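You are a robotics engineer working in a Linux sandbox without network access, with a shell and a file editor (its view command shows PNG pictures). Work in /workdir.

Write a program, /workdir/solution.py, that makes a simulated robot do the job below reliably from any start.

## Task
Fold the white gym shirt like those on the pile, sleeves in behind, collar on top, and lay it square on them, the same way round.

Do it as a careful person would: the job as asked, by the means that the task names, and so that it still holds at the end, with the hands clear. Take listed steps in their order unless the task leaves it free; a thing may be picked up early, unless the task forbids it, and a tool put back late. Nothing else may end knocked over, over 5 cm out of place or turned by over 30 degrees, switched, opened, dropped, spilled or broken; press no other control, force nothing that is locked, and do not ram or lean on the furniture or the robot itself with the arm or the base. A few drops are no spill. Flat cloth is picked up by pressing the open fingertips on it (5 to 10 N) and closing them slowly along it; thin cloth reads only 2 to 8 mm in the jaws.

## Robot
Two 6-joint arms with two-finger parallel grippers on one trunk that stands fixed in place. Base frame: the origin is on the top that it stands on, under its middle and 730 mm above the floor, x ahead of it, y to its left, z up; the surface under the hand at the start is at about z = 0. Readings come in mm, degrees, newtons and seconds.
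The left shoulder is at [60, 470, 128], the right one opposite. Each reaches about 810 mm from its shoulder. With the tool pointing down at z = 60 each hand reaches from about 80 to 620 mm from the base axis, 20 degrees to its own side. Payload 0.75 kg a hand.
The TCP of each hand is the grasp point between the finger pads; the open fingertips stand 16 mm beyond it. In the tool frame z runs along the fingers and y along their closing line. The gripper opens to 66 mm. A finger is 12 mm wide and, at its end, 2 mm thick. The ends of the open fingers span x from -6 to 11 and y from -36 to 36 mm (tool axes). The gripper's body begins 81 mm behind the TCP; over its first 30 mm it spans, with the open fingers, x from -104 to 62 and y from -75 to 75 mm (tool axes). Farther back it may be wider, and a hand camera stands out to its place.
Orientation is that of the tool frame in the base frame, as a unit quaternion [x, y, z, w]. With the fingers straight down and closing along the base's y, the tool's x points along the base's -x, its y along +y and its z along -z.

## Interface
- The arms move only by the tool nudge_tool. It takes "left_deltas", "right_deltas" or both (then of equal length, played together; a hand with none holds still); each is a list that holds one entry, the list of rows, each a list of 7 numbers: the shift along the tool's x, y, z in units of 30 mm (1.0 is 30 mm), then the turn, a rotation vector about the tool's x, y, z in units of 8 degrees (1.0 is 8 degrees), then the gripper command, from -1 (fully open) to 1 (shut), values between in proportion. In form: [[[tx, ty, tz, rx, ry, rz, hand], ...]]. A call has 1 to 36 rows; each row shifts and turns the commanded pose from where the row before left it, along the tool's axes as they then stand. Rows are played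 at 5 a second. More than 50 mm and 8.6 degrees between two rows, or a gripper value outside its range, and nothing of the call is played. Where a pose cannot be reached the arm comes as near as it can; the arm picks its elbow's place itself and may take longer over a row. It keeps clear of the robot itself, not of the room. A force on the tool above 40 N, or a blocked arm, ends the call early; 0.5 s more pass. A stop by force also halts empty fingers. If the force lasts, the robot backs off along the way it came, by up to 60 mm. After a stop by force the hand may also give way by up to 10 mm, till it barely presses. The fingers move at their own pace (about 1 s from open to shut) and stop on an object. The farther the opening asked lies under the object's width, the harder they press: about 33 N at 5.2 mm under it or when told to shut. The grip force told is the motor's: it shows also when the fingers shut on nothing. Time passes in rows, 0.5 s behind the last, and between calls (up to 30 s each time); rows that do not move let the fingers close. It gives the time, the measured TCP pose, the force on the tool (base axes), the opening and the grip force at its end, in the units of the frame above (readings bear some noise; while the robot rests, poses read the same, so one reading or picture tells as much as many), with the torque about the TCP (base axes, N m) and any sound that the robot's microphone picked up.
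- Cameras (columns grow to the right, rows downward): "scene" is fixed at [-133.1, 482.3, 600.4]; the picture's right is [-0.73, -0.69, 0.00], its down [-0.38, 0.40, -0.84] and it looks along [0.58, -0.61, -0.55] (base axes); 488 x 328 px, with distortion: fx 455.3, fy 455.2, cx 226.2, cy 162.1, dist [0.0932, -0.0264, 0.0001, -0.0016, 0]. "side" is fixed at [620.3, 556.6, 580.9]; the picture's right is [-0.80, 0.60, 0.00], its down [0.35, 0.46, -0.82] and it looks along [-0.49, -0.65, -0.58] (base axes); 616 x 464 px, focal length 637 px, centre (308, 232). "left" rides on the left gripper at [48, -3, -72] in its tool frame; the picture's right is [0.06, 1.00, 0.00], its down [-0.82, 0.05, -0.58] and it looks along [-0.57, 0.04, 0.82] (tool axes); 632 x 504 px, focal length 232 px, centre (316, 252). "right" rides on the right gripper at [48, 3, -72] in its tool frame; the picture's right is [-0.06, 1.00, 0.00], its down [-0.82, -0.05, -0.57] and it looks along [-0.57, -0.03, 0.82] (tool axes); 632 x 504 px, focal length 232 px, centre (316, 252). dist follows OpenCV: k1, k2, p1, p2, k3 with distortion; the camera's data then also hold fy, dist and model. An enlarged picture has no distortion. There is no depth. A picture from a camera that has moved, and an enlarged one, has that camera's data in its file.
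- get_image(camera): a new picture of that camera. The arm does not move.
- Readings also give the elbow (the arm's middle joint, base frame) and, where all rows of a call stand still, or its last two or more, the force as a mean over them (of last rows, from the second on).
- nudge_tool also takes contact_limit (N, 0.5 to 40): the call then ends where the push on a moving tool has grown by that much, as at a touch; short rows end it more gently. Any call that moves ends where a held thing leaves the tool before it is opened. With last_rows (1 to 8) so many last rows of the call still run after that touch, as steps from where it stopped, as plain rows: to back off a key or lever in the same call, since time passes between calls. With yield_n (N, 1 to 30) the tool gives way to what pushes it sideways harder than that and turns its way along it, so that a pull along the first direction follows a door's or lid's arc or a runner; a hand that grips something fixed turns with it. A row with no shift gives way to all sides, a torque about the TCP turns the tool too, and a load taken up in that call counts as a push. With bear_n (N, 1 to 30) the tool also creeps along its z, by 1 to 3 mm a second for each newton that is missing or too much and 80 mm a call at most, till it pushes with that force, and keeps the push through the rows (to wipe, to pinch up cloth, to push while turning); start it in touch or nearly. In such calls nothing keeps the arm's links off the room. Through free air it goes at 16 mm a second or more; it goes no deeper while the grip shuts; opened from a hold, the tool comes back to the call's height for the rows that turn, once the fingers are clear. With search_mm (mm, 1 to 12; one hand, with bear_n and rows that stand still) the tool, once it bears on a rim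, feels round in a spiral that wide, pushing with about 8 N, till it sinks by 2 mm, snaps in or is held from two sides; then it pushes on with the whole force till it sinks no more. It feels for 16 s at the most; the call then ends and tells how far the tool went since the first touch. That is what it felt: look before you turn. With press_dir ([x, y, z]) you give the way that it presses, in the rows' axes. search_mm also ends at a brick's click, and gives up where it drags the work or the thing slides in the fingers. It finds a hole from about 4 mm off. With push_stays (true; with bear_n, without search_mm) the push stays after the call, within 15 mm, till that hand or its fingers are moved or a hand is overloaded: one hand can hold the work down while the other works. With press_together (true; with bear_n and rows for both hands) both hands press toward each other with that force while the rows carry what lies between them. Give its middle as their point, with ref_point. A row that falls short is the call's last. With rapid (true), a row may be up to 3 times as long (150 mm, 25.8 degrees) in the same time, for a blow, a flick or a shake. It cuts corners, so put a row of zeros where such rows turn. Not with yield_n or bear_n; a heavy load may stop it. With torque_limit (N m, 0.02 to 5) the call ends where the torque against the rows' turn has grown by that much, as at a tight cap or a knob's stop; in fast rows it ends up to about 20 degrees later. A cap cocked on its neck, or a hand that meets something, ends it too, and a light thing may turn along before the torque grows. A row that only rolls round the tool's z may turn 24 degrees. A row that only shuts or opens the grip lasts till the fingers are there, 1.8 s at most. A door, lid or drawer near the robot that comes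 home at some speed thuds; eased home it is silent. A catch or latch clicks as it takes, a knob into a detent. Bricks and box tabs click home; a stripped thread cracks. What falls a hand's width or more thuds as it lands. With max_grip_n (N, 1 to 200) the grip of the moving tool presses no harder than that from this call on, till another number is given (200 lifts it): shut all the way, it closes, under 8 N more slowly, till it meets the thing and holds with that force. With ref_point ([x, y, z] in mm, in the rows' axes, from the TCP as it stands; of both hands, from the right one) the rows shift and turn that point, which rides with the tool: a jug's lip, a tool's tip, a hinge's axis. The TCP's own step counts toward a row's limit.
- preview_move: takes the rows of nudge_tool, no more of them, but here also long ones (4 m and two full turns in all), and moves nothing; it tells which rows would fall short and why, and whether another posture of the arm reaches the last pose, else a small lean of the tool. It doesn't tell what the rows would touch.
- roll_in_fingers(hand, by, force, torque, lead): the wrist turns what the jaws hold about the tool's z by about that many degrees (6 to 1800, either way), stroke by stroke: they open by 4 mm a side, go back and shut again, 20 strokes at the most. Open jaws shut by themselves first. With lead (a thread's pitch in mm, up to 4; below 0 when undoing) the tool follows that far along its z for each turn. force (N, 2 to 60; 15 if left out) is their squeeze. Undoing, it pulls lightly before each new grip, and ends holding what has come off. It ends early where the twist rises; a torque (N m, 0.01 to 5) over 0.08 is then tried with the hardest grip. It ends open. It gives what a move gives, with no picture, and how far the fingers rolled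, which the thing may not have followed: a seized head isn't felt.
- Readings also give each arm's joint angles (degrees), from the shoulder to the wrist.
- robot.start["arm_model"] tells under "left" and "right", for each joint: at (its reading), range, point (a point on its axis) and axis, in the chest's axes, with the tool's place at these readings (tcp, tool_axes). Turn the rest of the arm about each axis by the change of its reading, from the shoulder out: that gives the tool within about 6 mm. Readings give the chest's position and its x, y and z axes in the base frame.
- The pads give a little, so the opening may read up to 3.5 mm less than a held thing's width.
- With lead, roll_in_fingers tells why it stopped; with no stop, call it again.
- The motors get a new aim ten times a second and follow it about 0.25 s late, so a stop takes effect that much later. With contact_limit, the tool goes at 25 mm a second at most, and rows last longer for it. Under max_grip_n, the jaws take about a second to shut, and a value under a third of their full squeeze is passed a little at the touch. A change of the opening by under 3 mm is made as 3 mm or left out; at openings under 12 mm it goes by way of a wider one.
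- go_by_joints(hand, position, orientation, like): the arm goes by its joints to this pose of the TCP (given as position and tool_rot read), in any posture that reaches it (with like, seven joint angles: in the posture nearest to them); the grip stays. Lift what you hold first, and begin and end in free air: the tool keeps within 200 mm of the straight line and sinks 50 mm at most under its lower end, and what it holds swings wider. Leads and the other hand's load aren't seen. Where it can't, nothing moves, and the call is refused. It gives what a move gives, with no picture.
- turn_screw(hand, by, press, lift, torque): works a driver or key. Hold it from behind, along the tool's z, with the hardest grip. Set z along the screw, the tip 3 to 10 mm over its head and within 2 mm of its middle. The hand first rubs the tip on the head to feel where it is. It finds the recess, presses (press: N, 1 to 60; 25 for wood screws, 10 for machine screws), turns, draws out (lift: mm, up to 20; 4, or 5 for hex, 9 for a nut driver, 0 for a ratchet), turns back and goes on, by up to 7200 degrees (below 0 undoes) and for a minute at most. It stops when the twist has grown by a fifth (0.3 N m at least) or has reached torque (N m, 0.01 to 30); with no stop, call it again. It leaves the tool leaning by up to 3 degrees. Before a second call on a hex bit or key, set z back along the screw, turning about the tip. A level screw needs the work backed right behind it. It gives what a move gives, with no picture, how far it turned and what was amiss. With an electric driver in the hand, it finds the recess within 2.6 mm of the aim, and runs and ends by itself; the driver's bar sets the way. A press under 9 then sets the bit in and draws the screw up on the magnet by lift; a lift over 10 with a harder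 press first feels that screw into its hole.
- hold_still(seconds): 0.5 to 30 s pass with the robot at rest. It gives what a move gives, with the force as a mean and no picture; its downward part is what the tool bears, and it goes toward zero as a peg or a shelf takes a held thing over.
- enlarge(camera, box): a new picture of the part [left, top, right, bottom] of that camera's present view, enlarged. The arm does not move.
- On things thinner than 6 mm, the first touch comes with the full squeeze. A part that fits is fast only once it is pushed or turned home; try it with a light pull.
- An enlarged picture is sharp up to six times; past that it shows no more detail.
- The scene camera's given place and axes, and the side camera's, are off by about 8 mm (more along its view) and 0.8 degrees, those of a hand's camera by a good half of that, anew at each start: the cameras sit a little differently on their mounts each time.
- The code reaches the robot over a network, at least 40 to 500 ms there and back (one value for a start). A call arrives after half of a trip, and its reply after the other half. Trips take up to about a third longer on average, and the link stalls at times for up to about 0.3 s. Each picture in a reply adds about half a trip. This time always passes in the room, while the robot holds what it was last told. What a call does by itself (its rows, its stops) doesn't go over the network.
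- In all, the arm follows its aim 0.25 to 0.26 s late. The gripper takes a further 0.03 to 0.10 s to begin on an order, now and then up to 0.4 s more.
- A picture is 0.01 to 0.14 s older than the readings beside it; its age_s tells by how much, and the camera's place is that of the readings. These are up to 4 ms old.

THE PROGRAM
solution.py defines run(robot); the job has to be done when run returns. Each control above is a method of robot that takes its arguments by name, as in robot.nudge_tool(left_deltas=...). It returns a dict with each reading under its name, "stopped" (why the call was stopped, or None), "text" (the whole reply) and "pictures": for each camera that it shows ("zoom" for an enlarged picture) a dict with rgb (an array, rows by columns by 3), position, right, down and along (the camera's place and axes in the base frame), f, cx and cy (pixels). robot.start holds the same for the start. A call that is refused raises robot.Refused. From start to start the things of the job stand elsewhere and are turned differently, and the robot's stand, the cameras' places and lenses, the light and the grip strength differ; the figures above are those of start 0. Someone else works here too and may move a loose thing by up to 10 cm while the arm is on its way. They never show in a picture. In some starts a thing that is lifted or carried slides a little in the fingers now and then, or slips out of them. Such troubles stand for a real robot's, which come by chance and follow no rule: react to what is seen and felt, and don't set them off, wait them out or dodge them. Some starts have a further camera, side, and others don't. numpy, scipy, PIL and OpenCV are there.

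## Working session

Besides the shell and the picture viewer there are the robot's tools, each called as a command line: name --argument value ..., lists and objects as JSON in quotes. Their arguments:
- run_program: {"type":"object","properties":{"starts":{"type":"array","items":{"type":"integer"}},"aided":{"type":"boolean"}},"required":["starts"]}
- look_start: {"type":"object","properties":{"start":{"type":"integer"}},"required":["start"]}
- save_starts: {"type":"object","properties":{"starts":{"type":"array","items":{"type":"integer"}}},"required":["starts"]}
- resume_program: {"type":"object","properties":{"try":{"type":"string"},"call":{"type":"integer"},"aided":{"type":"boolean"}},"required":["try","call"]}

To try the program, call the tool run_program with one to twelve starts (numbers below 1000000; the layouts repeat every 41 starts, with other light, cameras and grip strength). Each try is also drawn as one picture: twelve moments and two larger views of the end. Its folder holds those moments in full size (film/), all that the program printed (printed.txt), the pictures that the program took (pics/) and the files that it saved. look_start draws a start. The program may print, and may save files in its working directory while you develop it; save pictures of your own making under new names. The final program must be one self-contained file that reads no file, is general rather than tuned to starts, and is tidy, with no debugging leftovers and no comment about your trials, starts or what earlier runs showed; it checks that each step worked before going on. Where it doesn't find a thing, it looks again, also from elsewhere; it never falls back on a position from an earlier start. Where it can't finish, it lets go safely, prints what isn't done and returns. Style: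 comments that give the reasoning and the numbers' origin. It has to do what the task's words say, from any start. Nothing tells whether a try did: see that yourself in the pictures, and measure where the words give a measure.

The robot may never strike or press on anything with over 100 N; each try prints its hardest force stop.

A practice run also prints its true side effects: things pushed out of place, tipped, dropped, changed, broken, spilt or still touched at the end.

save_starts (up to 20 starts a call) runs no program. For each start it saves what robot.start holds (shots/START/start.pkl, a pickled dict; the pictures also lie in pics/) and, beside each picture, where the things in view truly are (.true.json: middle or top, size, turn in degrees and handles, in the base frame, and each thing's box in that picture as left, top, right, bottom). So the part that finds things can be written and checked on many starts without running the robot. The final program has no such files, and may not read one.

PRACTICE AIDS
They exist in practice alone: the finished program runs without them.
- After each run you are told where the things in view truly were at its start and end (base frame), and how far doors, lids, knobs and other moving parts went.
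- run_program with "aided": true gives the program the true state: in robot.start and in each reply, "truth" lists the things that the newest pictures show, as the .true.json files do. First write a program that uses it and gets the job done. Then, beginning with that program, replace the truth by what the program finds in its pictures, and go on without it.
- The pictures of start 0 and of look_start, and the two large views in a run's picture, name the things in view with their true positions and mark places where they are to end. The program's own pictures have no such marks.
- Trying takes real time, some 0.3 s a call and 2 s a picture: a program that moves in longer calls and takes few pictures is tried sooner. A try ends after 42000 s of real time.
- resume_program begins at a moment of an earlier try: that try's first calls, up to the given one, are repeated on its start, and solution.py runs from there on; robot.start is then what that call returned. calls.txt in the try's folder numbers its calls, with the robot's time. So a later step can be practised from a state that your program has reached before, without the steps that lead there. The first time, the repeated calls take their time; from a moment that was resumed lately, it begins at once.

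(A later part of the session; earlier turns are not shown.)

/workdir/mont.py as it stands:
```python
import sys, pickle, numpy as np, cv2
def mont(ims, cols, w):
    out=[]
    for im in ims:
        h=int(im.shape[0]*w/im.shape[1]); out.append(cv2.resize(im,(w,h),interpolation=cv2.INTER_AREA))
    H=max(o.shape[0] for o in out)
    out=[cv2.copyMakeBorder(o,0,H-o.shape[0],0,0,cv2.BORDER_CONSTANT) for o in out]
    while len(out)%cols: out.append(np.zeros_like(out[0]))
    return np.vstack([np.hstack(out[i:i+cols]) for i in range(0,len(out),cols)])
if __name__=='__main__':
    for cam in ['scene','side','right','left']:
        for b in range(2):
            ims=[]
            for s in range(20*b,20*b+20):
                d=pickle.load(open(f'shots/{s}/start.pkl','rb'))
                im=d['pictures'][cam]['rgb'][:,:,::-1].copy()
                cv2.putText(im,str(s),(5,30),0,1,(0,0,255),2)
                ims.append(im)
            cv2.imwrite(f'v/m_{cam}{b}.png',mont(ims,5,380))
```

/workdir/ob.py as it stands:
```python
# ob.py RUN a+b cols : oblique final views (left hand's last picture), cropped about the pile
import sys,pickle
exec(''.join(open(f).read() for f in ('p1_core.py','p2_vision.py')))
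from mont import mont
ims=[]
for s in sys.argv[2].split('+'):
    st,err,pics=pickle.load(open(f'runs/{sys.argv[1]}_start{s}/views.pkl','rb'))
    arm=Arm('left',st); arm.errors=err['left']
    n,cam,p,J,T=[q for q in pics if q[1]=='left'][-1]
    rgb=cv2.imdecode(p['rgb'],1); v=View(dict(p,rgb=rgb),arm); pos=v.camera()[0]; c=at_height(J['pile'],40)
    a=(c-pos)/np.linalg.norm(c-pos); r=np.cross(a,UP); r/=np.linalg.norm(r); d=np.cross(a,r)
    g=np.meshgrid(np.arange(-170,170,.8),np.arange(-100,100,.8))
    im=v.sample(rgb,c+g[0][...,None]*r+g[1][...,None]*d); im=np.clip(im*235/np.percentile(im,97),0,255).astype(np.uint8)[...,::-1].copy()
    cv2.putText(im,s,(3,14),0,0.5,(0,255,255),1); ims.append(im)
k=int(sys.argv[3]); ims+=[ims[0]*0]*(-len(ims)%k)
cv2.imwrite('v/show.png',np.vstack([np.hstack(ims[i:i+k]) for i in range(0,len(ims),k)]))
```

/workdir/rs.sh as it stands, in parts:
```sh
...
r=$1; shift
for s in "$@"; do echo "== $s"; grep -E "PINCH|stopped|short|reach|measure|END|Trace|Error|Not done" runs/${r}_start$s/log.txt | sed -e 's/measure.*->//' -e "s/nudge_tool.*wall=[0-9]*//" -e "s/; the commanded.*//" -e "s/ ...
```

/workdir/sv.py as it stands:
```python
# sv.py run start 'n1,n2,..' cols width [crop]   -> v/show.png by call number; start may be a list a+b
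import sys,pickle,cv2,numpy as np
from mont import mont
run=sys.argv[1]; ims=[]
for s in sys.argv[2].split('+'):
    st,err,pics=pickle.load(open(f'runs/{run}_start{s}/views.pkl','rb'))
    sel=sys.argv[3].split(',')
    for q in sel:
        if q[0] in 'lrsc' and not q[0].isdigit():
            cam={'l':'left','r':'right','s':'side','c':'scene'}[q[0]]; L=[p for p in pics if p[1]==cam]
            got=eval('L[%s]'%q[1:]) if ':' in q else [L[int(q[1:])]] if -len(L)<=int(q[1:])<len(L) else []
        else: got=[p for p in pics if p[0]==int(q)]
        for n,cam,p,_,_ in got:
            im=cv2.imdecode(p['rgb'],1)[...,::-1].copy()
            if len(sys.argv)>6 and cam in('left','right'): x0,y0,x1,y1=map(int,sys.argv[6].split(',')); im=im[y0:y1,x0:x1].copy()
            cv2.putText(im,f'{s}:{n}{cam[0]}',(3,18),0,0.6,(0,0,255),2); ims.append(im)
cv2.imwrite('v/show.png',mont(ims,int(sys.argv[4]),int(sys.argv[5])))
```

```bash
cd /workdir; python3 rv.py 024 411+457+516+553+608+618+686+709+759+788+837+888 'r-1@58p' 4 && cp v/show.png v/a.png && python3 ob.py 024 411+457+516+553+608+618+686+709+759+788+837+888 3
```

```text
(no output)
```

View /workdir/v/a.png

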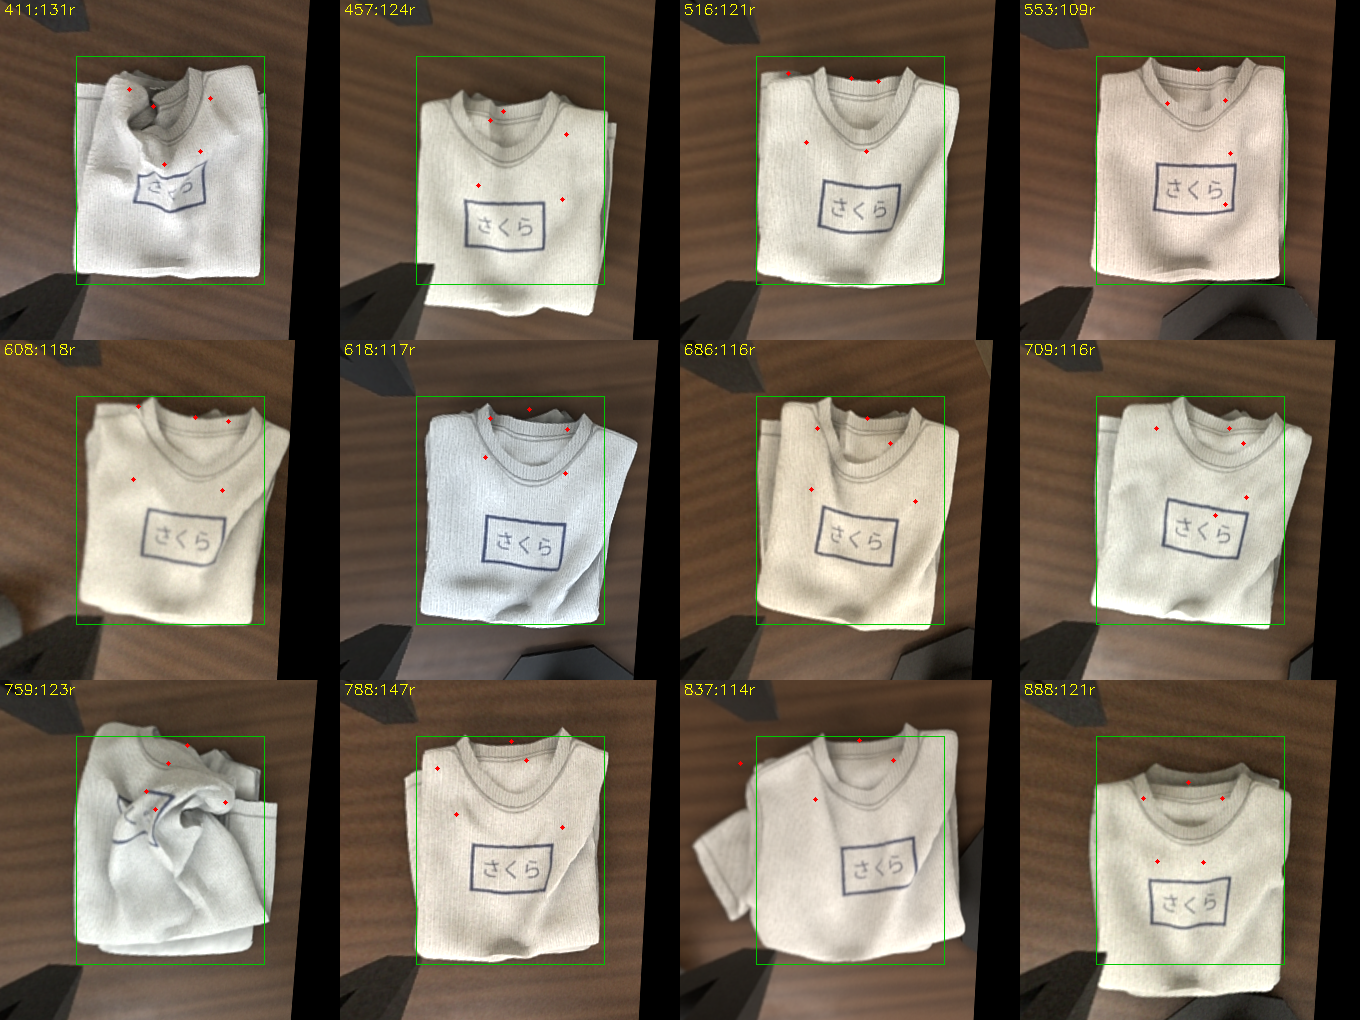

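View /workdir/v/show.png

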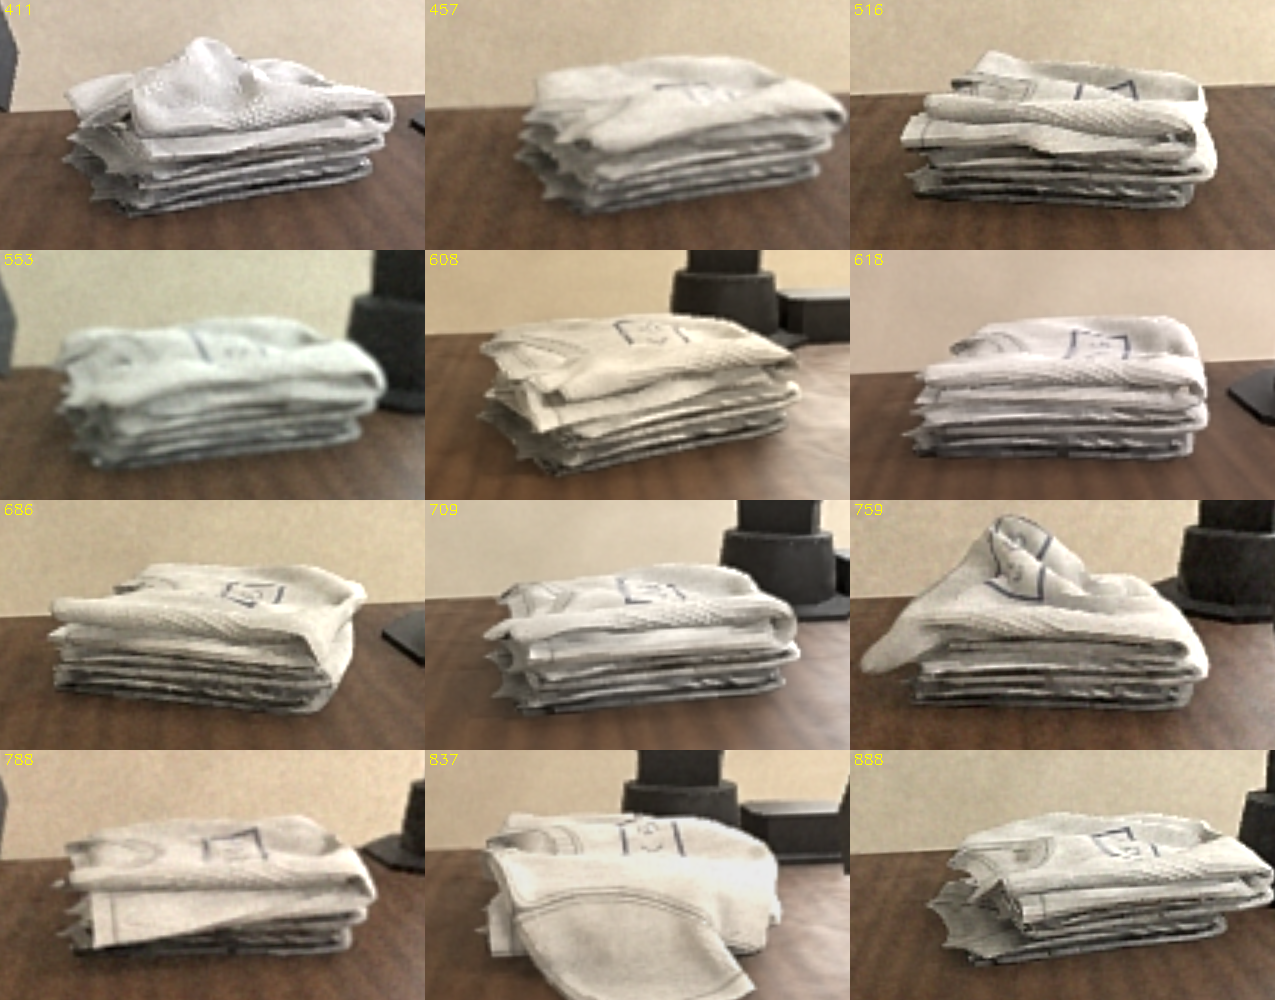

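```bash
cd /workdir && python3 pk.py 024 411+457+516+553+608+618 0123 4 && cp v/show.png v/a.png && python3 pk.py 024 686+709+759+788+837+888 0123 4; for s in 411 457 516 553 608 618 686 709 759 788 837 888; do echo == $s $(cat runs/024_start$s/printed.txt); grep -E "AGAIN|PINCH|stopped|Not done|Trace|shove|hover|END" runs/024_start$s/log.txt | sed -e "s/nudge_tool.*wall=[0-9]*//" -e 's/  */ /g' | cut -c1-140 | tr '\n' '|'; echo; done
```

```text
== 411 {'xspread': 3}
 hover left [ 1.5 -1.4] 0.87| hover right [ 0.4 -0.4] 1.00| hover left [-7.3 -5.6] 1.00| hover right [-7.2 0.1] 1.00|PINCH {'left': 2.3, 'right': 4.3}| hover left [-1.5 -1.4] 1.00| hover right [0. 4.] 1.00|PINCH {'left': 4.0, 'right': 4.7}| hover left [ 1.9 -0.9] 1.00| hover right [0.1 1.5] 1.00| hover right [ 0.6 -0.1] 1.00| hover left [-2.1 -3.1] 1.00|PINCH {'right': 3.4, 'left': 3.4}|shove 119.89295019016411 88.5618255151799 28 20 -1| hover right [-3.9 -2. ] 0.78| hover right [ 1.4 -1.4] 0.77|PINCH {'right': 4.0}|no shove|END t=210 wall=4007|
== 457 {'sweep': 10, 'dip': 4}
 hover left [-1.2 0.7] 1.00| hover right [1.9 1. ] 1.00| hover left [-2. -0.2] 1.00| hover right [-1.2 2.7] 0.90|PINCH {'left': 2.5, 'right': 4.5}| hover left [-1.4 0.6] 1.00| hover right [1.7 0.1] 1.00|PINCH {'left': 3.6, 'right': 3.6}| hover left [-1.8 -0.2] 0.96| hover right [ 0.8 -1.7] 1.00| hover right [0.5 1. ] 1.00| hover left [-2.8 -1.6] 1.00|PINCH {'right': 2.8, 'left': 3.4}|shove 119.95451993381252 95.47163769721845 28 20 -1| hover right [-3.5 -0.6] 0.61| hover right [ 2.5 -9.5] 0.72|PINCH {'right': 3.9}|shove -111.64078797374539 -83.80690285058269 16 0 1| #120 stopped in row 3 (right hand): the force on the tool passed its limit at 50 N (the readings are from after the stop); the commanded po|END t=198 wall=3977|
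== 516 {'crise': 0.45, 'lift': 78, 'tipout': 9}
 hover left [-1. 1.8] 1.00| hover right [-0.4 0.2] 1.00| hover left [-4.5 -1. ] 1.00| hover right [-1.6 2. ] 1.00|PINCH {'left': 2.3, 'right': 4.4}| hover left [0.7 1.2] 1.00| hover right [1.6 2.7] 1.00|PINCH {'left': 2.7, 'right': 3.4}| hover left [-2.6 0.2] 0.97| hover right [-0.3 0.5] 1.00| hover right [-2.6 -1.1] 1.00| hover left [-1.1 -1.8] 1.00|PINCH {'right': 0.0, 'left': 2.3}|PINCH {'right': 1.9}| hover right [-1.7 -2.1] 0.64| hover right [ 1.8 -0.7] 0.81|PINCH {'right': 3.8}|shove -127.88538718473576 -112.37081588247227 28 20 1|END t=186 wall=3954|
== 553 {'crise': 0.65, 'lift': 95, 'dip': 4, 'tipout': 9}
 hover left [-0.7 -0.7] 0.74| hover right [1.1 0.3] 1.00| hover left [-6.5 -3.9] 1.00| hover right [-4.4 1.6] 1.00|PINCH {'left': 2.5, 'right': 3.4}| hover left [-2.2 -1.1] 1.00| hover right [0.5 4.7] 1.00|PINCH {'left': 3.2, 'right': 3.1}| hover left [-2. -0.2] 0.97| hover right [ 1. -0.9] 0.97| hover right [ 0.8 -0.7] 1.00| hover left [-2.7 -2.9] 0.96|PINCH {'right': 3.4, 'left': 3.2}| hover right [-1. -2.9] 0.76| hover right [ 0.2 -1.6] 0.77|PINCH {'right': 4.0}|END t=179 wall=3808|
== 608 {'dip': 4, 'tipout': 9, 'pinv': -5}
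 hover left [-1.3 0.8] 1.00| hover right [1.2 0.3] 1.00| hover left [-5.4 -2.4] 0.95| hover right [-2.7 1.7] 1.00|PINCH {'left': 2.6, 'right': 3.6}| hover left [1.5 0.6] 0.97| hover right [-1.9 1.5] 0.93| hover left [-2. 3.6] 1.00| hover right [4.3 1.7] 1.00|PINCH {'left': 2.9, 'right': 4.1}| hover left [ 2.9 -1.2] 1.00| hover right [2.6 1.3] 0.76| hover right [ 0.1 -0.8] 1.00| hover left [-5.1 -4.4] 1.00|PINCH {'right': 3.6, 'left': 2.4}| hover right [-4.8 -0.9] 0.60| hover right [ 2.6 -7.3] 0.70|PINCH {'right': 7.4}|END t=165 wall=3621|
== 618 {'sweep': 10, 'tipout': 9, 'xnudge': (-15, 0, -40, 3)}
 hover left [ 0.2 -0.9] 0.80| hover right [0.1 0.9] 1.00| hover left [-7.9 -8.7] 1.00| hover right [-7.5 1.6] 1.00|PINCH {'left': 2.5, 'right': 3.2}| hover left [-1.9 -1.7] 1.00| hover right [-0.8 7.1] 1.00|PINCH {'left': 2.2, 'right': 3.9}| hover left [ 2. -1.4] 1.00| hover right [-0.1 2.5] 0.94| hover right [-0.3 -0.9] 1.00| hover left [-2.1 -1.8] 1.00|PINCH {'right': 3.8, 'left': 2.3}| hover right [-2.3 0.8] 0.67| hover right [-2.9 -0.8] 0.82|PINCH {'right': 3.6}|END t=172 wall=3737|
== 686 {'crise': 0.45, 'sweep': 10, 'dip': 4, 'xnudge': (0, 15, 0, 3)}
 hover left [-1.1 -0.6] 0.88| hover right [2. 2.2] 1.00| hover left [-5.5 -3. ] 1.00| hover right [-3.5 1.4] 0.90|PINCH {'left': 2.7, 'right': 2.3}| hover left [-3. -1.5] 1.00| hover right [-1. 7.4] 1.00|PINCH {'left': 3.5, 'right': 3.1}| hover left [-0.1 0.2] 0.93| hover right [0. 0.3] 0.94| hover right [-0.3 4.1] 1.00| hover left [-2.6 -1.9] 1.00|PINCH {'right': 2.0, 'left': 4.3}| hover right [-1.4 -2.6] 0.74| hover right [-4. -4.3] 0.78|PINCH {'right': 3.5}|END t=218 wall=4332|
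== 709 {'xnudge': (15, 0, 40, 4)}
 hover left [-0. 0.1] 1.00| hover right [0.3 0.2] 1.00| hover left [-4.6 -5.2] 1.00| hover right [-2.6 3.5] 1.00|PINCH {'left': 2.7, 'right': 3.1}| hover left [-2.1 -0.3] 1.00| hover right [0.1 4.8] 1.00|PINCH {'left': 4.3, 'right': 4.7}| hover left [ 0.7 -0.1] 1.00| hover right [-1. 1.9] 1.00| hover right [-1.1 -0.4] 1.00| hover left [ 0.6 -2.1] 1.00|PINCH {'right': 4.3, 'left': 3.1}| hover right [-5.5 0.8] 0.75| hover right [ 2.4 -7. ] 0.74|PINCH {'right': 3.5}|END t=164 wall=3421|
== 759 {'crise': 0.65, 'sweep': 10, 'pinv': -5, 'xspread': 3}
 hover left [-2.3 2.3] 1.00| hover right [1.6 0.1] 1.00| hover left [-1.8 1. ] 1.00| hover right [-2. 0.9] 1.00|PINCH {'left': 3.1, 'right': 3.1}| hover left [-0.1 2.6] 1.00| hover right [1. 1.4] 1.00|PINCH {'left': 3.9, 'right': 3.5}| hover left [-0.9 -0.1] 1.00| hover right [ 0.9 -1.4] 1.00| hover right [-0. -1.2] 1.00| hover left [-2.5 -1.1] 1.00|PINCH {'right': 3.5, 'left': 2.7}| hover right [-0.1 -3.9] 0.57| hover right [0.5 0.1] 1.00|PINCH {'right': 6.6}|END t=188 wall=4143|
== 788 {'lift': 78, 'dip': 4, 'tipout': 9, 'xnudge': (0, -15, 50, 2)}
 hover left [0.2 1. ] 1.00| hover right [1. 0.4] 1.00| hover left [ 0.2 -0.4] 1.00| hover right [-0.2 1.5] 0.90|PINCH {'left': 2.6, 'right': 3.4}| hover left [0. 1.2] 1.00| hover right [1.1 0.8] 1.00|PINCH {'left': 2.9, 'right': 3.6}| hover left [1.5 0.6] 1.00| hover right [0.6 1.8] 0.97| hover right [-0.4 -0.2] 1.00| hover left [-1.4 -2. ] 1.00|PINCH {'right': 1.9, 'left': 0.2}|PINCH {'left': 0.0}|PINCH {'left': 0.0}|AGAIN the cloth cannot be pinched| hover right [-0.2 0.7] 1.00| hover left [-0.1 -0.1] 1.00|PINCH {'right': 1.9, 'left': 2.6}| #87 stopped in row 5 (right hand): the held thing left the tool; the commanded pose is now the measured one|AGAIN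 the cloth slips from the fingers| hover right [-3.4 4.5] 1.00| hover left [ 3.2 -3.7] 0.58|PINCH {'right': 3.6, 'left': 2.9}| hover right [-3.1 -1. ] 0.72| hover right [-0.5 -1.1] 0.86|PINCH {'right': 4.1}|END t=220 wall=4399|
== 837 {'crise': 0.45, 'lift': 95, 'pinv': -5, 'tipout': 9}
 hover left [-0.9 0.4] 1.00| hover right [1.2 1. ] 1.00| hover left [-5.3 1.4] 1.00| hover right [-2.3 -0.7] 0.95|PINCH {'left': 1.5, 'right': 3.6}| hover left [-1.3 1.2] 1.00| hover right [0.7 2. ] 1.00|PINCH {'left': 3.5, 'right': 3.6}| hover left [-0.6 -1.2] 0.77| hover right [-0.4 1.5] 0.65| hover right [-4.2 -0.4] 1.00| hover left [ 7.6 12.1] 0.40|AGAIN the shirt does not stay where it is seen| hover right [-3. -1.4] 1.00| hover left [ 7.6 13.5] 0.47|PINCH {'right': 3.4, 'left': 2.5}| hover right [ 0.4 -0.5] 0.62| hover right [ 0.2 -0.1] 1.00|PINCH {'right': 3.6}|END t=181 wall=3419|
== 888 {'crows': 10, 'dip': 4, 'xspread': 5}
 hover left [-0.6 2.3] 1.00| hover right [1.8 1.3] 1.00| hover left [-8. -4.2] 1.00| hover right [-2.7 0.9] 0.95|PINCH {'left': 2.6, 'right': 4.4}| hover left [-0.5 -1.3] 1.00| hover right [-0.3 5.5] 1.00|PINCH {'left': 3.8, 'right': 4.4}| hover left [-0. -0.2] 0.85| hover right [-1.7 1.1] 1.00| hover right [-2.4 -1.1] 1.00| hover left [-1.3 -2.3] 1.00|PINCH {'right': 2.4, 'left': 3.2}| hover right [-0.9 -4. ] 0.92| hover right [ 3.5 -2.7] 0.83|PINCH {'right': 4.4}|no shove|END t=184 wall=3892|
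```

View /workdir/v/a.png

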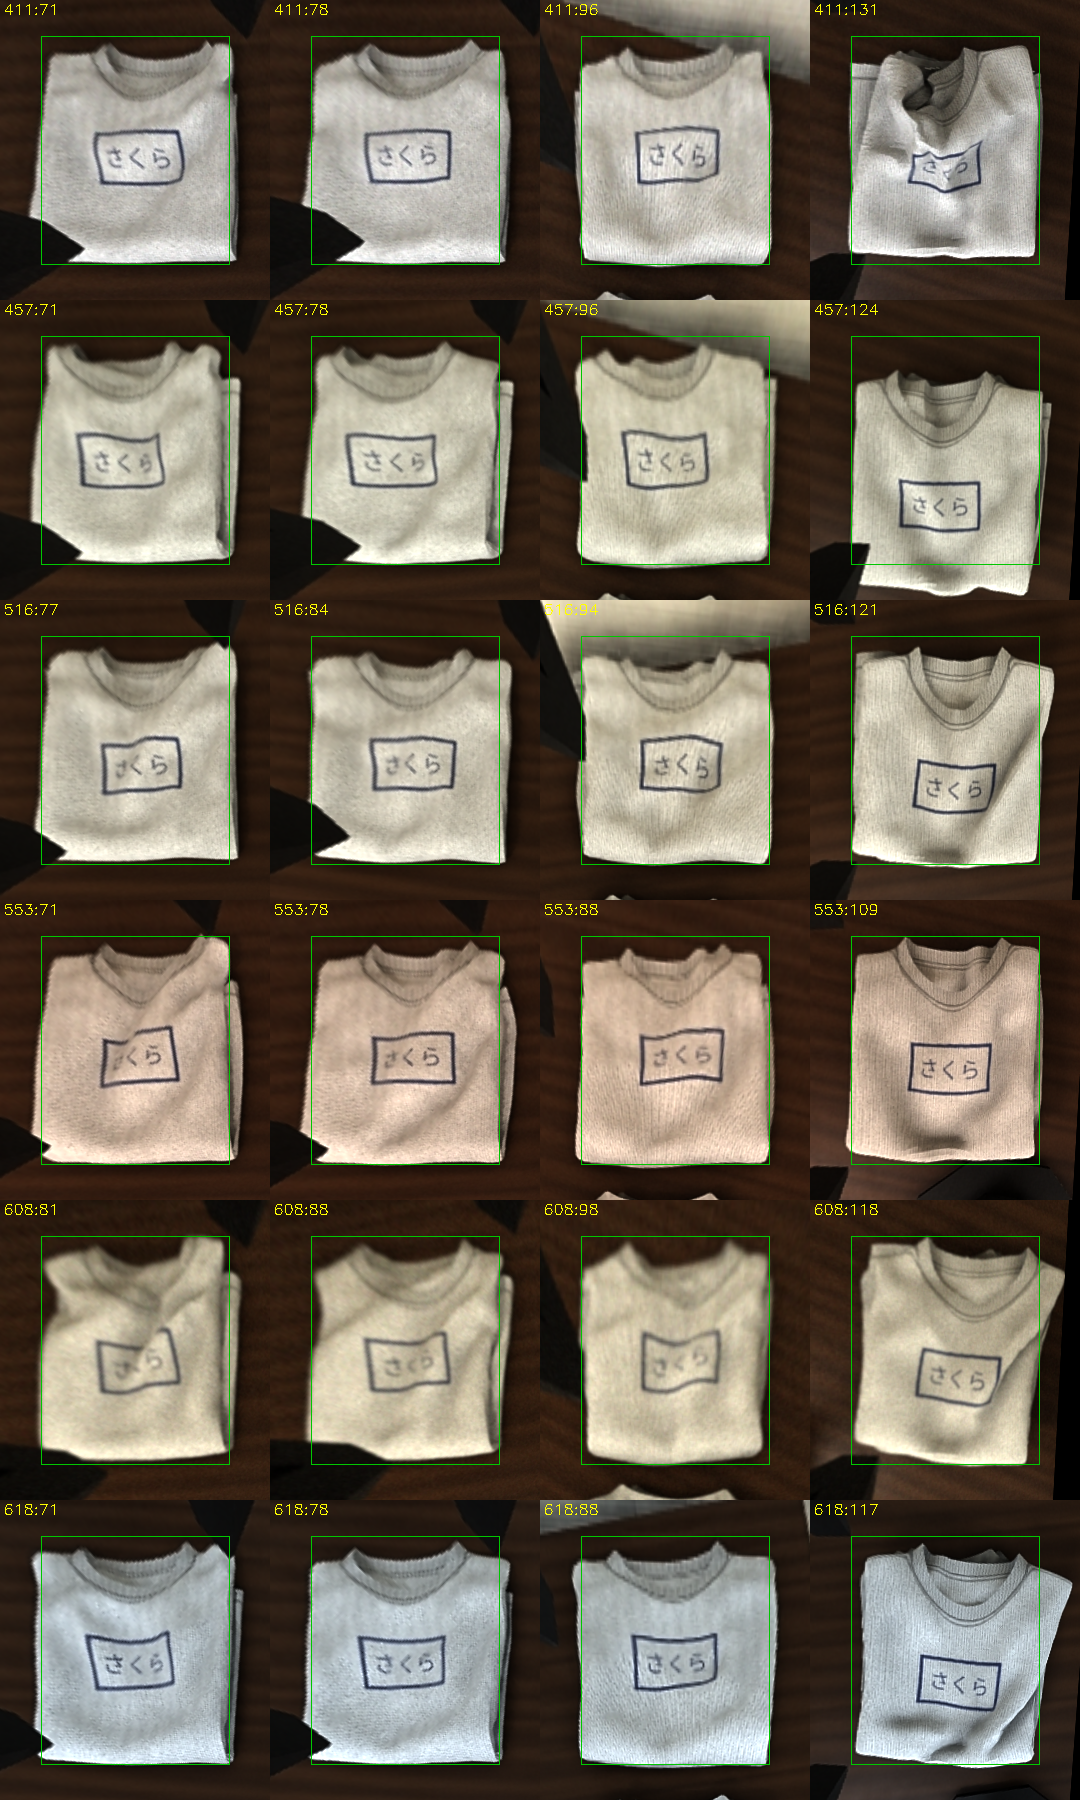

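View /workdir/v/show.png

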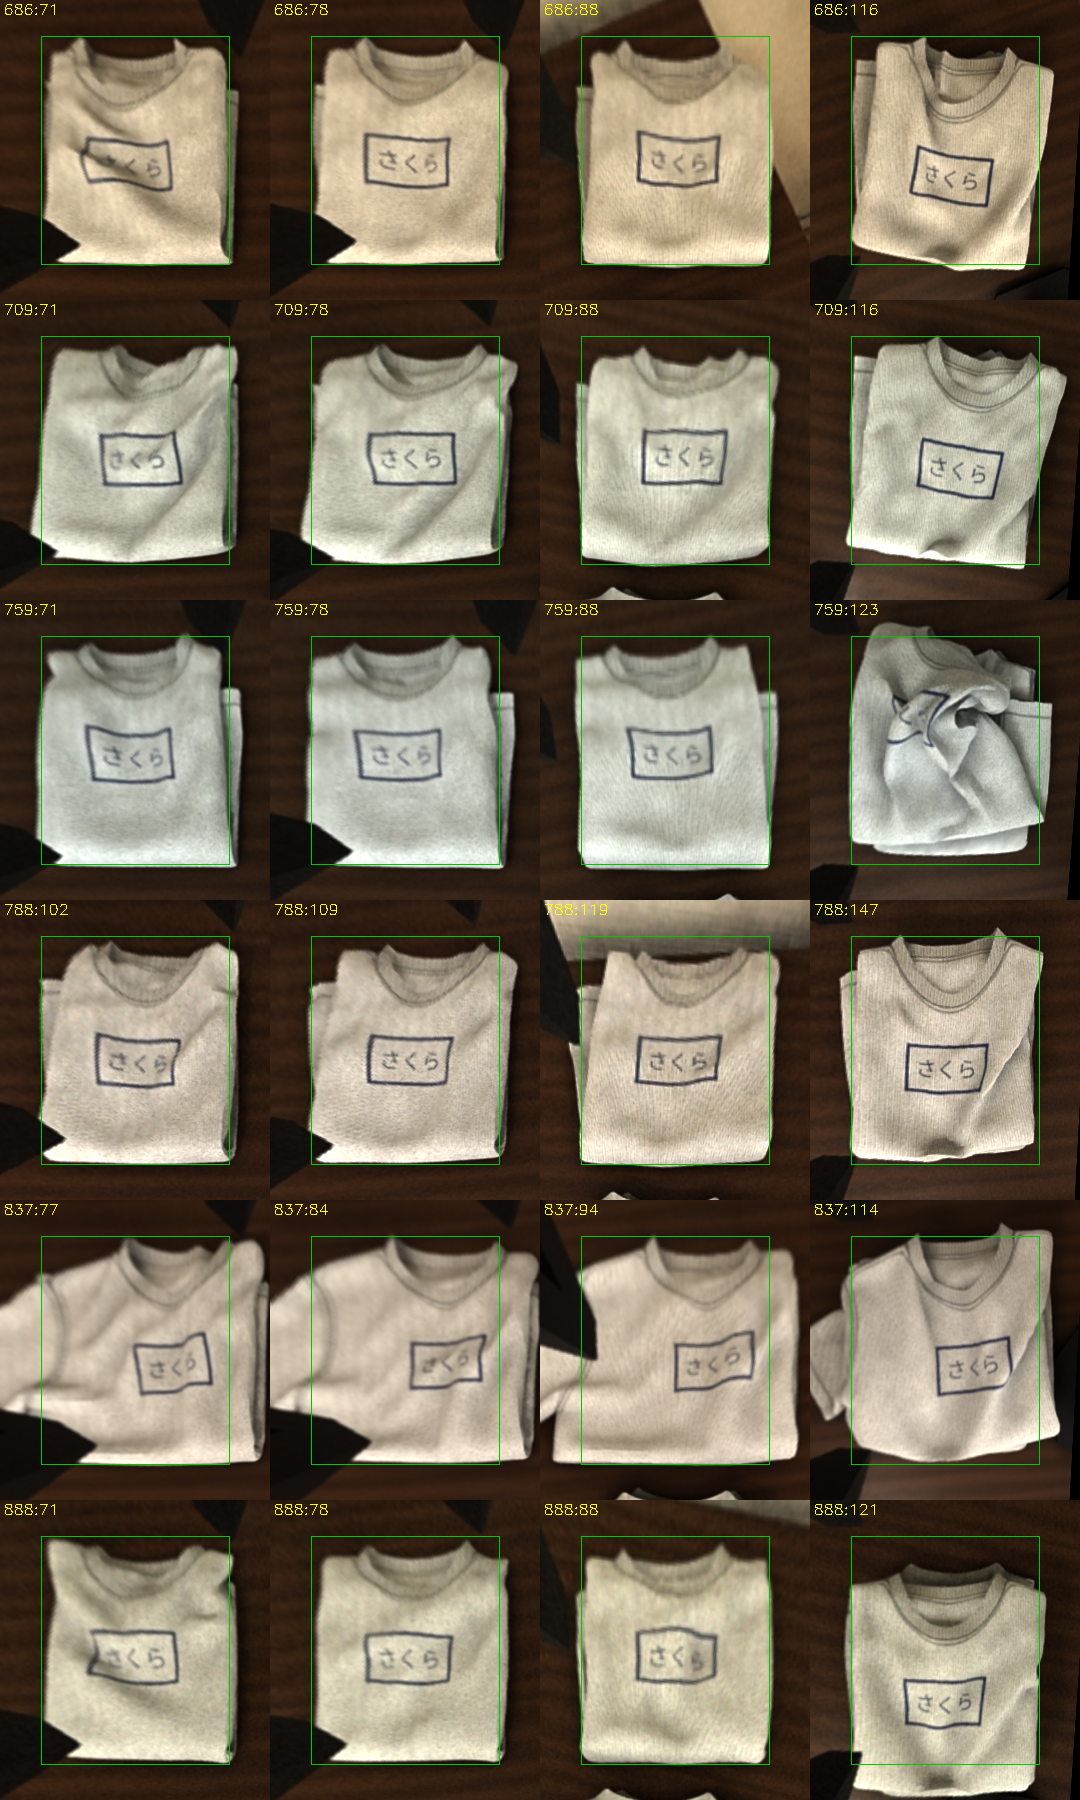

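```bash
cd /workdir && python3 rv.py 024 411+759+888+618+686+709+788 'r-2@58p,r-1@58p' 4 && cp v/show.png v/a.png; for s in 411 457 516 553 608 618 686 709 759 788 837 888; do echo == $s $(cat runs/024_start$s/printed.txt); grep -E "^R (beside|pull|end|nudged|spread) shirt|^R end pile 31|^given|^beside" runs/024_start$s/log.txt | sed -e 's/  */ /g' | cut -c1-170; done
```

```text
== 411 {'xspread': 3}
beside [-25.4 355.8] -18.738185800109193
beside [ 7.8 -7. ] 2.7175334387756607
R beside shirt c [243. -9.] 11.0 corners [[345, 90, 8], [140, 77, 22], [149, -106, 3], [364, -94, 11]] top 38.0 neck [362. -7.] 2.0
given 66 [-0.4 0.8 2.1]
R pull shirt c [32. -0.] 55.0 corners [[133, 90, 43], [-61, 93, 64], [-69, -83, 66], [135, -97, 58]] top 91.0 neck [129. -12.] 21.0
given 78 [0.4 2. 3. ]
R pull shirt c [ 0. -0.] 55.0 corners [[102, 91, 57], [-94, 94, 62], [-100, -85, 66], [104, -95, 71]] top 85.0 neck [112. -11.] 39.0
R end shirt c [-10. -0.] 53.0 corners [[91, 92, 57], [-105, 93, 49], [-110, -85, 64], [94, -95, 72]] top 78.0 neck [102. -10.] 43.0
R end pile 31.0 [-6. -1.] turn 0.6
R spread shirt c [-13. -1.] 55.0 corners [[84, 95, 51], [-105, 93, 50], [-109, -85, 64], [97, -82, 56]] top 112.0 neck [63. 17.] 62.0
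== 457 {'sweep': 10, 'dip': 4}
beside [-40.1 341.1] -21.86470256407759
beside [ 8.9 -7.5] 2.141222087444106
R beside shirt c [242. -10.] 12.0 corners [[339, 95, 2], [145, 83, 18], [150, -103, 16], [353, -94, 6]] top 35.0 neck [354. 14.] 2.0
given 66 [-0.3 0.8 2. ]
R pull shirt c [16. -0.] 58.0 corners [[126, 84, 54], [-67, 98, 59], [-88, -69, 67], [98, -108, 50]] top 95.0 neck [119. 6.] 38.0
given 76 [0.1 1.7 2.6]
R pull shirt c [-10. -4.] 56.0 corners [[97, 85, 60], [-95, 93, 58], [-110, -80, 62], [78, -106, 55]] top 84.0 neck [98. 7.] 45.0
R end shirt c [-50. -3.] 54.0 corners [[59, 85, 59], [-135, 94, 57], [-152, -79, 57], [38, -108, 53]] top 78.0 neck [59. 7.] 45.0
R end pile 31.0 [-35. -2.] turn 0.1
== 516 {'crise': 0.45, 'lift': 78, 'tipout': 9}
beside [-264.9 314.4] 16.66038959113422
beside [ 8.3 -1. ] 2.7980309711460905
R beside shirt c [253. 17.] 11.0 corners [[149, 98, 24], [160, -85, 9], [364, -73, 8], [336, 124, 15]] top 37.0 neck [358. 22.] 2.0
given 83 [10.8 12. 13.2]
R pull shirt c [39. 12.] 55.0 corners [[-52, 101, 52], [-61, -72, 57], [129, -84, 68], [136, 106, 15]] top 90.0 neck [129. 1.] 23.0
given 81 [13.6 15.5 16.8]
R pull shirt c [2. 9.] 55.0 corners [[-94, 96, 50], [-95, -80, 56], [91, -87, 75], [105, 107, 46]] top 84.0 neck [104. 2.] 47.0
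R end shirt c [-10. 7.] 54.0 corners [[-102, 97, 50], [-108, -81, 54], [79, -92, 73], [96, 102, 52]] top 82.0 neck [91. -2.] 49.0
R end pile 31.0 [-10. 8.] turn 1.5
== 553 {'crise': 0.65, 'lift': 95, 'dip': 4, 'tipout': 9}
beside [ 11.5 311.6] -16.008474338613667
beside [ 6.3 -7.6] 1.8339781964036206
R beside shirt c [244. -5.] 12.0 corners [[346, 93, 10], [146, 91, 18], [149, -101, 11], [363, -88, 7]] top 36.0 neck [362. -4.] 2.0
given 7 [-3.2 -2.8 -2.5]
R pull shirt c [21. 2.] 56.0 corners [[126, 90, 51], [-71, 95, 48], [-76, -81, 54], [131, -89, 54]] top 86.0 neck [126. -8.] 31.0
given 32 [-1.5 -0.6 0.4]
R pull shirt c [1. 3.] 55.0 corners [[108, 90, 55], [-90, 96, 45], [-95, -81, 51], [110, -90, 60]] top 82.0 neck [114. -8.] 40.0
R end shirt c [-14. 2.] 54.0 corners [[93, 90, 56], [-104, 99, 45], [-109, -84, 49], [96, -90, 61]] top 75.0 neck [100. -8.] 43.0
R end pile 31.0 [-5. 3.] turn 1.3
== 608 {'dip': 4, 'tipout': 9, 'pinv': -5}
beside [91.8 70.3] -34.31746999288799
beside [3. 9.4] 3.5481309790415025
R beside shirt c [245. 14.] 12.0 corners [[333, 119, 2], [143, 92, 27], [154, -76, 25], [358, -70, 13]] top 37.0 neck [352. 19.] 2.0
given 68 [1.1 1.8 2.8]
R pull shirt c [39. -0.] 55.0 corners [[142, 77, 4], [-42, 98, 57], [-70, -68, 64], [116, -111, 55]] top 87.0 neck [129. -26.] 34.0
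given 72 [2.4 3.5 4.5]
R pull shirt c [ 7. -2.] 56.0 corners [[123, 83, 31], [-76, 95, 57], [-101, -71, 63], [86, -112, 63]] top 85.0 neck [105. -26.] 49.0
R end shirt c [-6. -4.] 54.0 corners [[111, 84, 37], [-92, 92, 56], [-116, -76, 50], [76, -113, 64]] top 79.0 neck [ 93. -26.] 49.0
R end pile 31.0 [-1. 3.] turn 1.4
== 618 {'sweep': 10, 'tipout': 9, 'xnudge': (-15, 0, -40, 3)}
beside [-152.4 467.3] 7.923928490552612
beside [10.8 -5.3] -2.131414789628195
R beside shirt c [261. -1.] 11.0 corners [[163, 96, 22], [160, -86, 14], [369, -100, 5], [361, 105, 9]] top 35.0 neck [376. 9.] 2.0
given 86 [0.4 2.3 3.5]
R pull shirt c [42. -9.] 56.0 corners [[-48, 89, 59], [-57, -81, 57], [121, -124, 47], [145, 79, 52]] top 95.0 neck [140. -21.] 37.0
given 78 [1.1 3. 4.1]
R pull shirt c [11. -8.] 55.0 corners [[-79, 91, 57], [-89, -81, 54], [91, -124, 56], [117, 80, 42]] top 88.0 neck [113. -21.] 45.0
R end shirt c [ 2. -8.] 54.0 corners [[-91, 90, 55], [-97, -83, 52], [82, -123, 55], [107, 80, 43]] top 83.0 neck [104. -21.] 46.0
R end pile 31.0 [9. 3.] turn 1.1
R nudged shirt c [-1. -9.] 53.0 corners [[-93, 91, 52], [-98, -84, 51], [80, -123, 57], [106, 80, 43]] top 82.0 neck [101. -20.] 47.0
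== 686 {'crise': 0.45, 'sweep': 10, 'dip': 4, 'xnudge': (0, 15, 0, 3)}
beside [-277.7 461.6] 17.629308236195243
beside [16. -9.6] -1.6647310519549023
R beside shirt c [251. -15.] 11.0 corners [[158, 84, 12], [150, -100, 23], [352, -110, 0], [369, 69, 10]] top 32.0 neck [370. -16.] 2.0
given 81 [0.4 1.5 2.1]
R pull shirt c [28. -9.] 56.0 corners [[-57, 85, 47], [-82, -75, 60], [113, -114, 56], [128, 85, 31]] top 92.0 neck [128. -23.] 31.0
given 79 [2.3 3.6 4.3]
R pull shirt c [-1. -9.] 55.0 corners [[-86, 87, 47], [-111, -78, 57], [85, -114, 64], [102, 87, 50]] top 86.0 neck [106. -22.] 43.0
R end shirt c [-15. -9.] 54.0 corners [[-100, 88, 47], [-125, -80, 52], [72, -114, 61], [88, 86, 51]] top 82.0 neck [ 92. -21.] 43.0
R end pile 31.0 [-6. -3.] turn 0.2
R nudged shirt c [-15. -7.] 53.0 corners [[-100, 89, 46], [-125, -80, 52], [72, -110, 64], [89, 88, 51]] top 80.0 neck [ 92. -17.] 43.0
== 709 {'xnudge': (15, 0, 40, 4)}
beside [ 1.9 183.1] -16.538955719805415
beside [3.6 0.6] 3.761185508876565
R beside shirt c [237. -2.] 12.0 corners [[338, 87, 8], [134, 88, 19], [149, -94, 32], [350, -99, 4]] top 37.0 neck [349. -9.] 2.0
given 92 [3.6 4.6 5.4]
R pull shirt c [24. -3.] 57.0 corners [[126, 88, 31], [-57, 98, 65], [-81, -76, 74], [99, -124, 44]] top 94.0 neck [119. -38.] 44.0
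given 82 [3.9 5.2 6.1]
R pull shirt c [-8. -6.] 56.0 corners [[95, 91, 41], [-93, 93, 53], [-110, -82, 70], [73, -125, 52]] top 89.0 neck [ 89. -37.] 46.0
R end shirt c [-20. -5.] 54.0 corners [[86, 90, 43], [-104, 95, 51], [-125, -77, 62], [60, -125, 51]] top 82.0 neck [ 77. -39.] 46.0
R end pile 31.0 [-12. -0.] turn 0.2
R nudged shirt c [-18. -5.] 53.0 corners [[-102, 96, 53], [-125, -77, 62], [66, -125, 47], [86, 90, 43]] top 79.0 neck [ 82. -39.] 45.0
== 759 {'crise': 0.65, 'sweep': 10, 'pinv': -5, 'xspread': 3}
beside [-104.6 275.5] 8.579268798145677
beside [ 5.9 -5.3] -3.4084206063654676
R beside shirt c [248. -0.] 11.0 corners [[153, 96, 6], [140, -92, 11], [367, -82, 11], [364, 93, 9]] top 31.0 neck [370. 4.] 2.0
given 85 [1.8 3.2 4.1]
R pull shirt c [16. -5.] 56.0 corners [[-66, 94, 66], [-94, -76, 55], [115, -101, 37], [139, 69, 50]] top 91.0 neck [118. -11.] 21.0
given 77 [3.5 4.6 5.6]
R pull shirt c [-12. -5.] 56.0 corners [[-96, 94, 65], [-122, -78, 52], [91, -101, 45], [111, 73, 59]] top 88.0 neck [108. -12.] 43.0
R end shirt c [-24. -5.] 53.0 corners [[-110, 93, 64], [-132, -83, 52], [81, -101, 46], [97, 73, 60]] top 74.0 neck [ 95. -10.] 43.0
R end pile 31.0 [-3. -1.] turn 0.6
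R spread shirt c [11. 5.] 60.0 corners [[-96, 90, 51], [-74, -101, 53], [46, -110, 42], [127, 78, 28]] top 129.0 neck [104. -18.] 48.0
== 788 {'lift': 78, 'dip': 4, 'tipout': 9, 'xnudge': (0, -15, 50, 2)}
beside [-170.7 288.1] -1.595952300109019
beside [8. 1.9] 3.8447293000800187
R beside shirt c [248. 2.] 10.0 corners [[322, 124, 2], [145, 93, 15], [159, -93, 11], [361, -95, 11]] top 33.0 neck [366. -5.] 2.0
given 91 [1.4 2.5 3.2]
R pull shirt c [34. 10.] 55.0 corners [[-69, 93, 48], [-52, -80, 74], [133, -91, 52], [110, 122, 15]] top 90.0 neck [139. 2.] 27.0
given 85 [2.2 3.5 4.3]
R pull shirt c [ 8. 10.] 54.0 corners [[-96, 93, 46], [-77, -82, 72], [109, -91, 62], [90, 119, 24]] top 82.0 neck [120. 4.] 40.0
R end shirt c [-4. 8.] 52.0 corners [[-109, 92, 47], [-89, -84, 70], [97, -91, 63], [77, 121, 27]] top 76.0 neck [109. 5.] 43.0
R end pile 31.0 [-1. 1.] turn 0.9
R nudged shirt c [-4. 6.] 52.0 corners [[-109, 92, 48], [-90, -84, 70], [97, -95, 58], [77, 121, 27]] top 76.0 neck [109. -1.] 43.0
== 837 {'crise': 0.45, 'lift': 95, 'pinv': -5, 'tipout': 9}
beside [ 41.6 321.6] 0.9838530523759914
beside [ 2.2 -1.5] -0.581724132969839
R beside shirt c [245. -2.] 8.0 corners [[143, 128, 12], [147, -118, 14], [357, -119, 2], [266, 207, 5]] top 31.0 neck [363. -23.] 2.0
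given 79 [1.8 2.9 3.6]
R pull shirt c [40. 2.] 49.0 corners [[-44, 137, 8], [-43, -113, 55], [150, -103, 43], [45, 182, 5]] top 85.0 neck [143. -10.] 25.0
given 78 [4.4 4.8 5.3]
R pull shirt c [10. 2.] 49.0 corners [[12, 186, 2], [-71, 140, 7], [-75, -113, 55], [121, -104, 64]] top 79.0 neck [120. -10.] 40.0
R end shirt c [-1. 2.] 47.0 corners [[1, 184, 2], [-84, 139, 8], [-85, -116, 52], [112, -102, 69]] top 76.0 neck [110. -10.] 42.0
R end pile 31.0 [-3. -2.] turn 0.7
== 888 {'crows': 10, 'dip': 4, 'xspread': 5}
beside [-21.1 332.9] -18.20747065181385
beside [ 6.3 -7.5] 2.918811062466915
R beside shirt c [250. -3.] 12.0 corners [[351, 93, 12], [149, 84, 15], [154, -97, 12], [367, -90, 8]] top 30.0 neck [364. 6.] 2.0
given 12 [35.1 35.4 35.7]
R pull shirt c [39. 2.] 52.0 corners [[141, 82, 28], [-55, 95, 60], [-59, -77, 62], [127, -99, 32]] top 93.0 neck [124. -7.] 10.0
given 18 [39.1 39.7 40.5]
R pull shirt c [-25. 1.] 54.0 corners [[69, 101, 38], [-121, 94, 57], [-124, -80, 58], [68, -101, 54]] top 84.0 neck [77. -5.] 39.0
R end shirt c [-39. 1.] 53.0 corners [[55, 101, 42], [-137, 92, 56], [-137, -83, 56], [56, -101, 57]] top 77.0 neck [66. -6.] 43.0
R end pile 31.0 [-43. -3.] turn 4.7
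R spread shirt c [-39. 2.] 53.0 corners [[62, 93, 65], [-137, 92, 55], [-137, -82, 56], [60, -98, 54]] top 75.0 neck [67. 1.] 43.0
```

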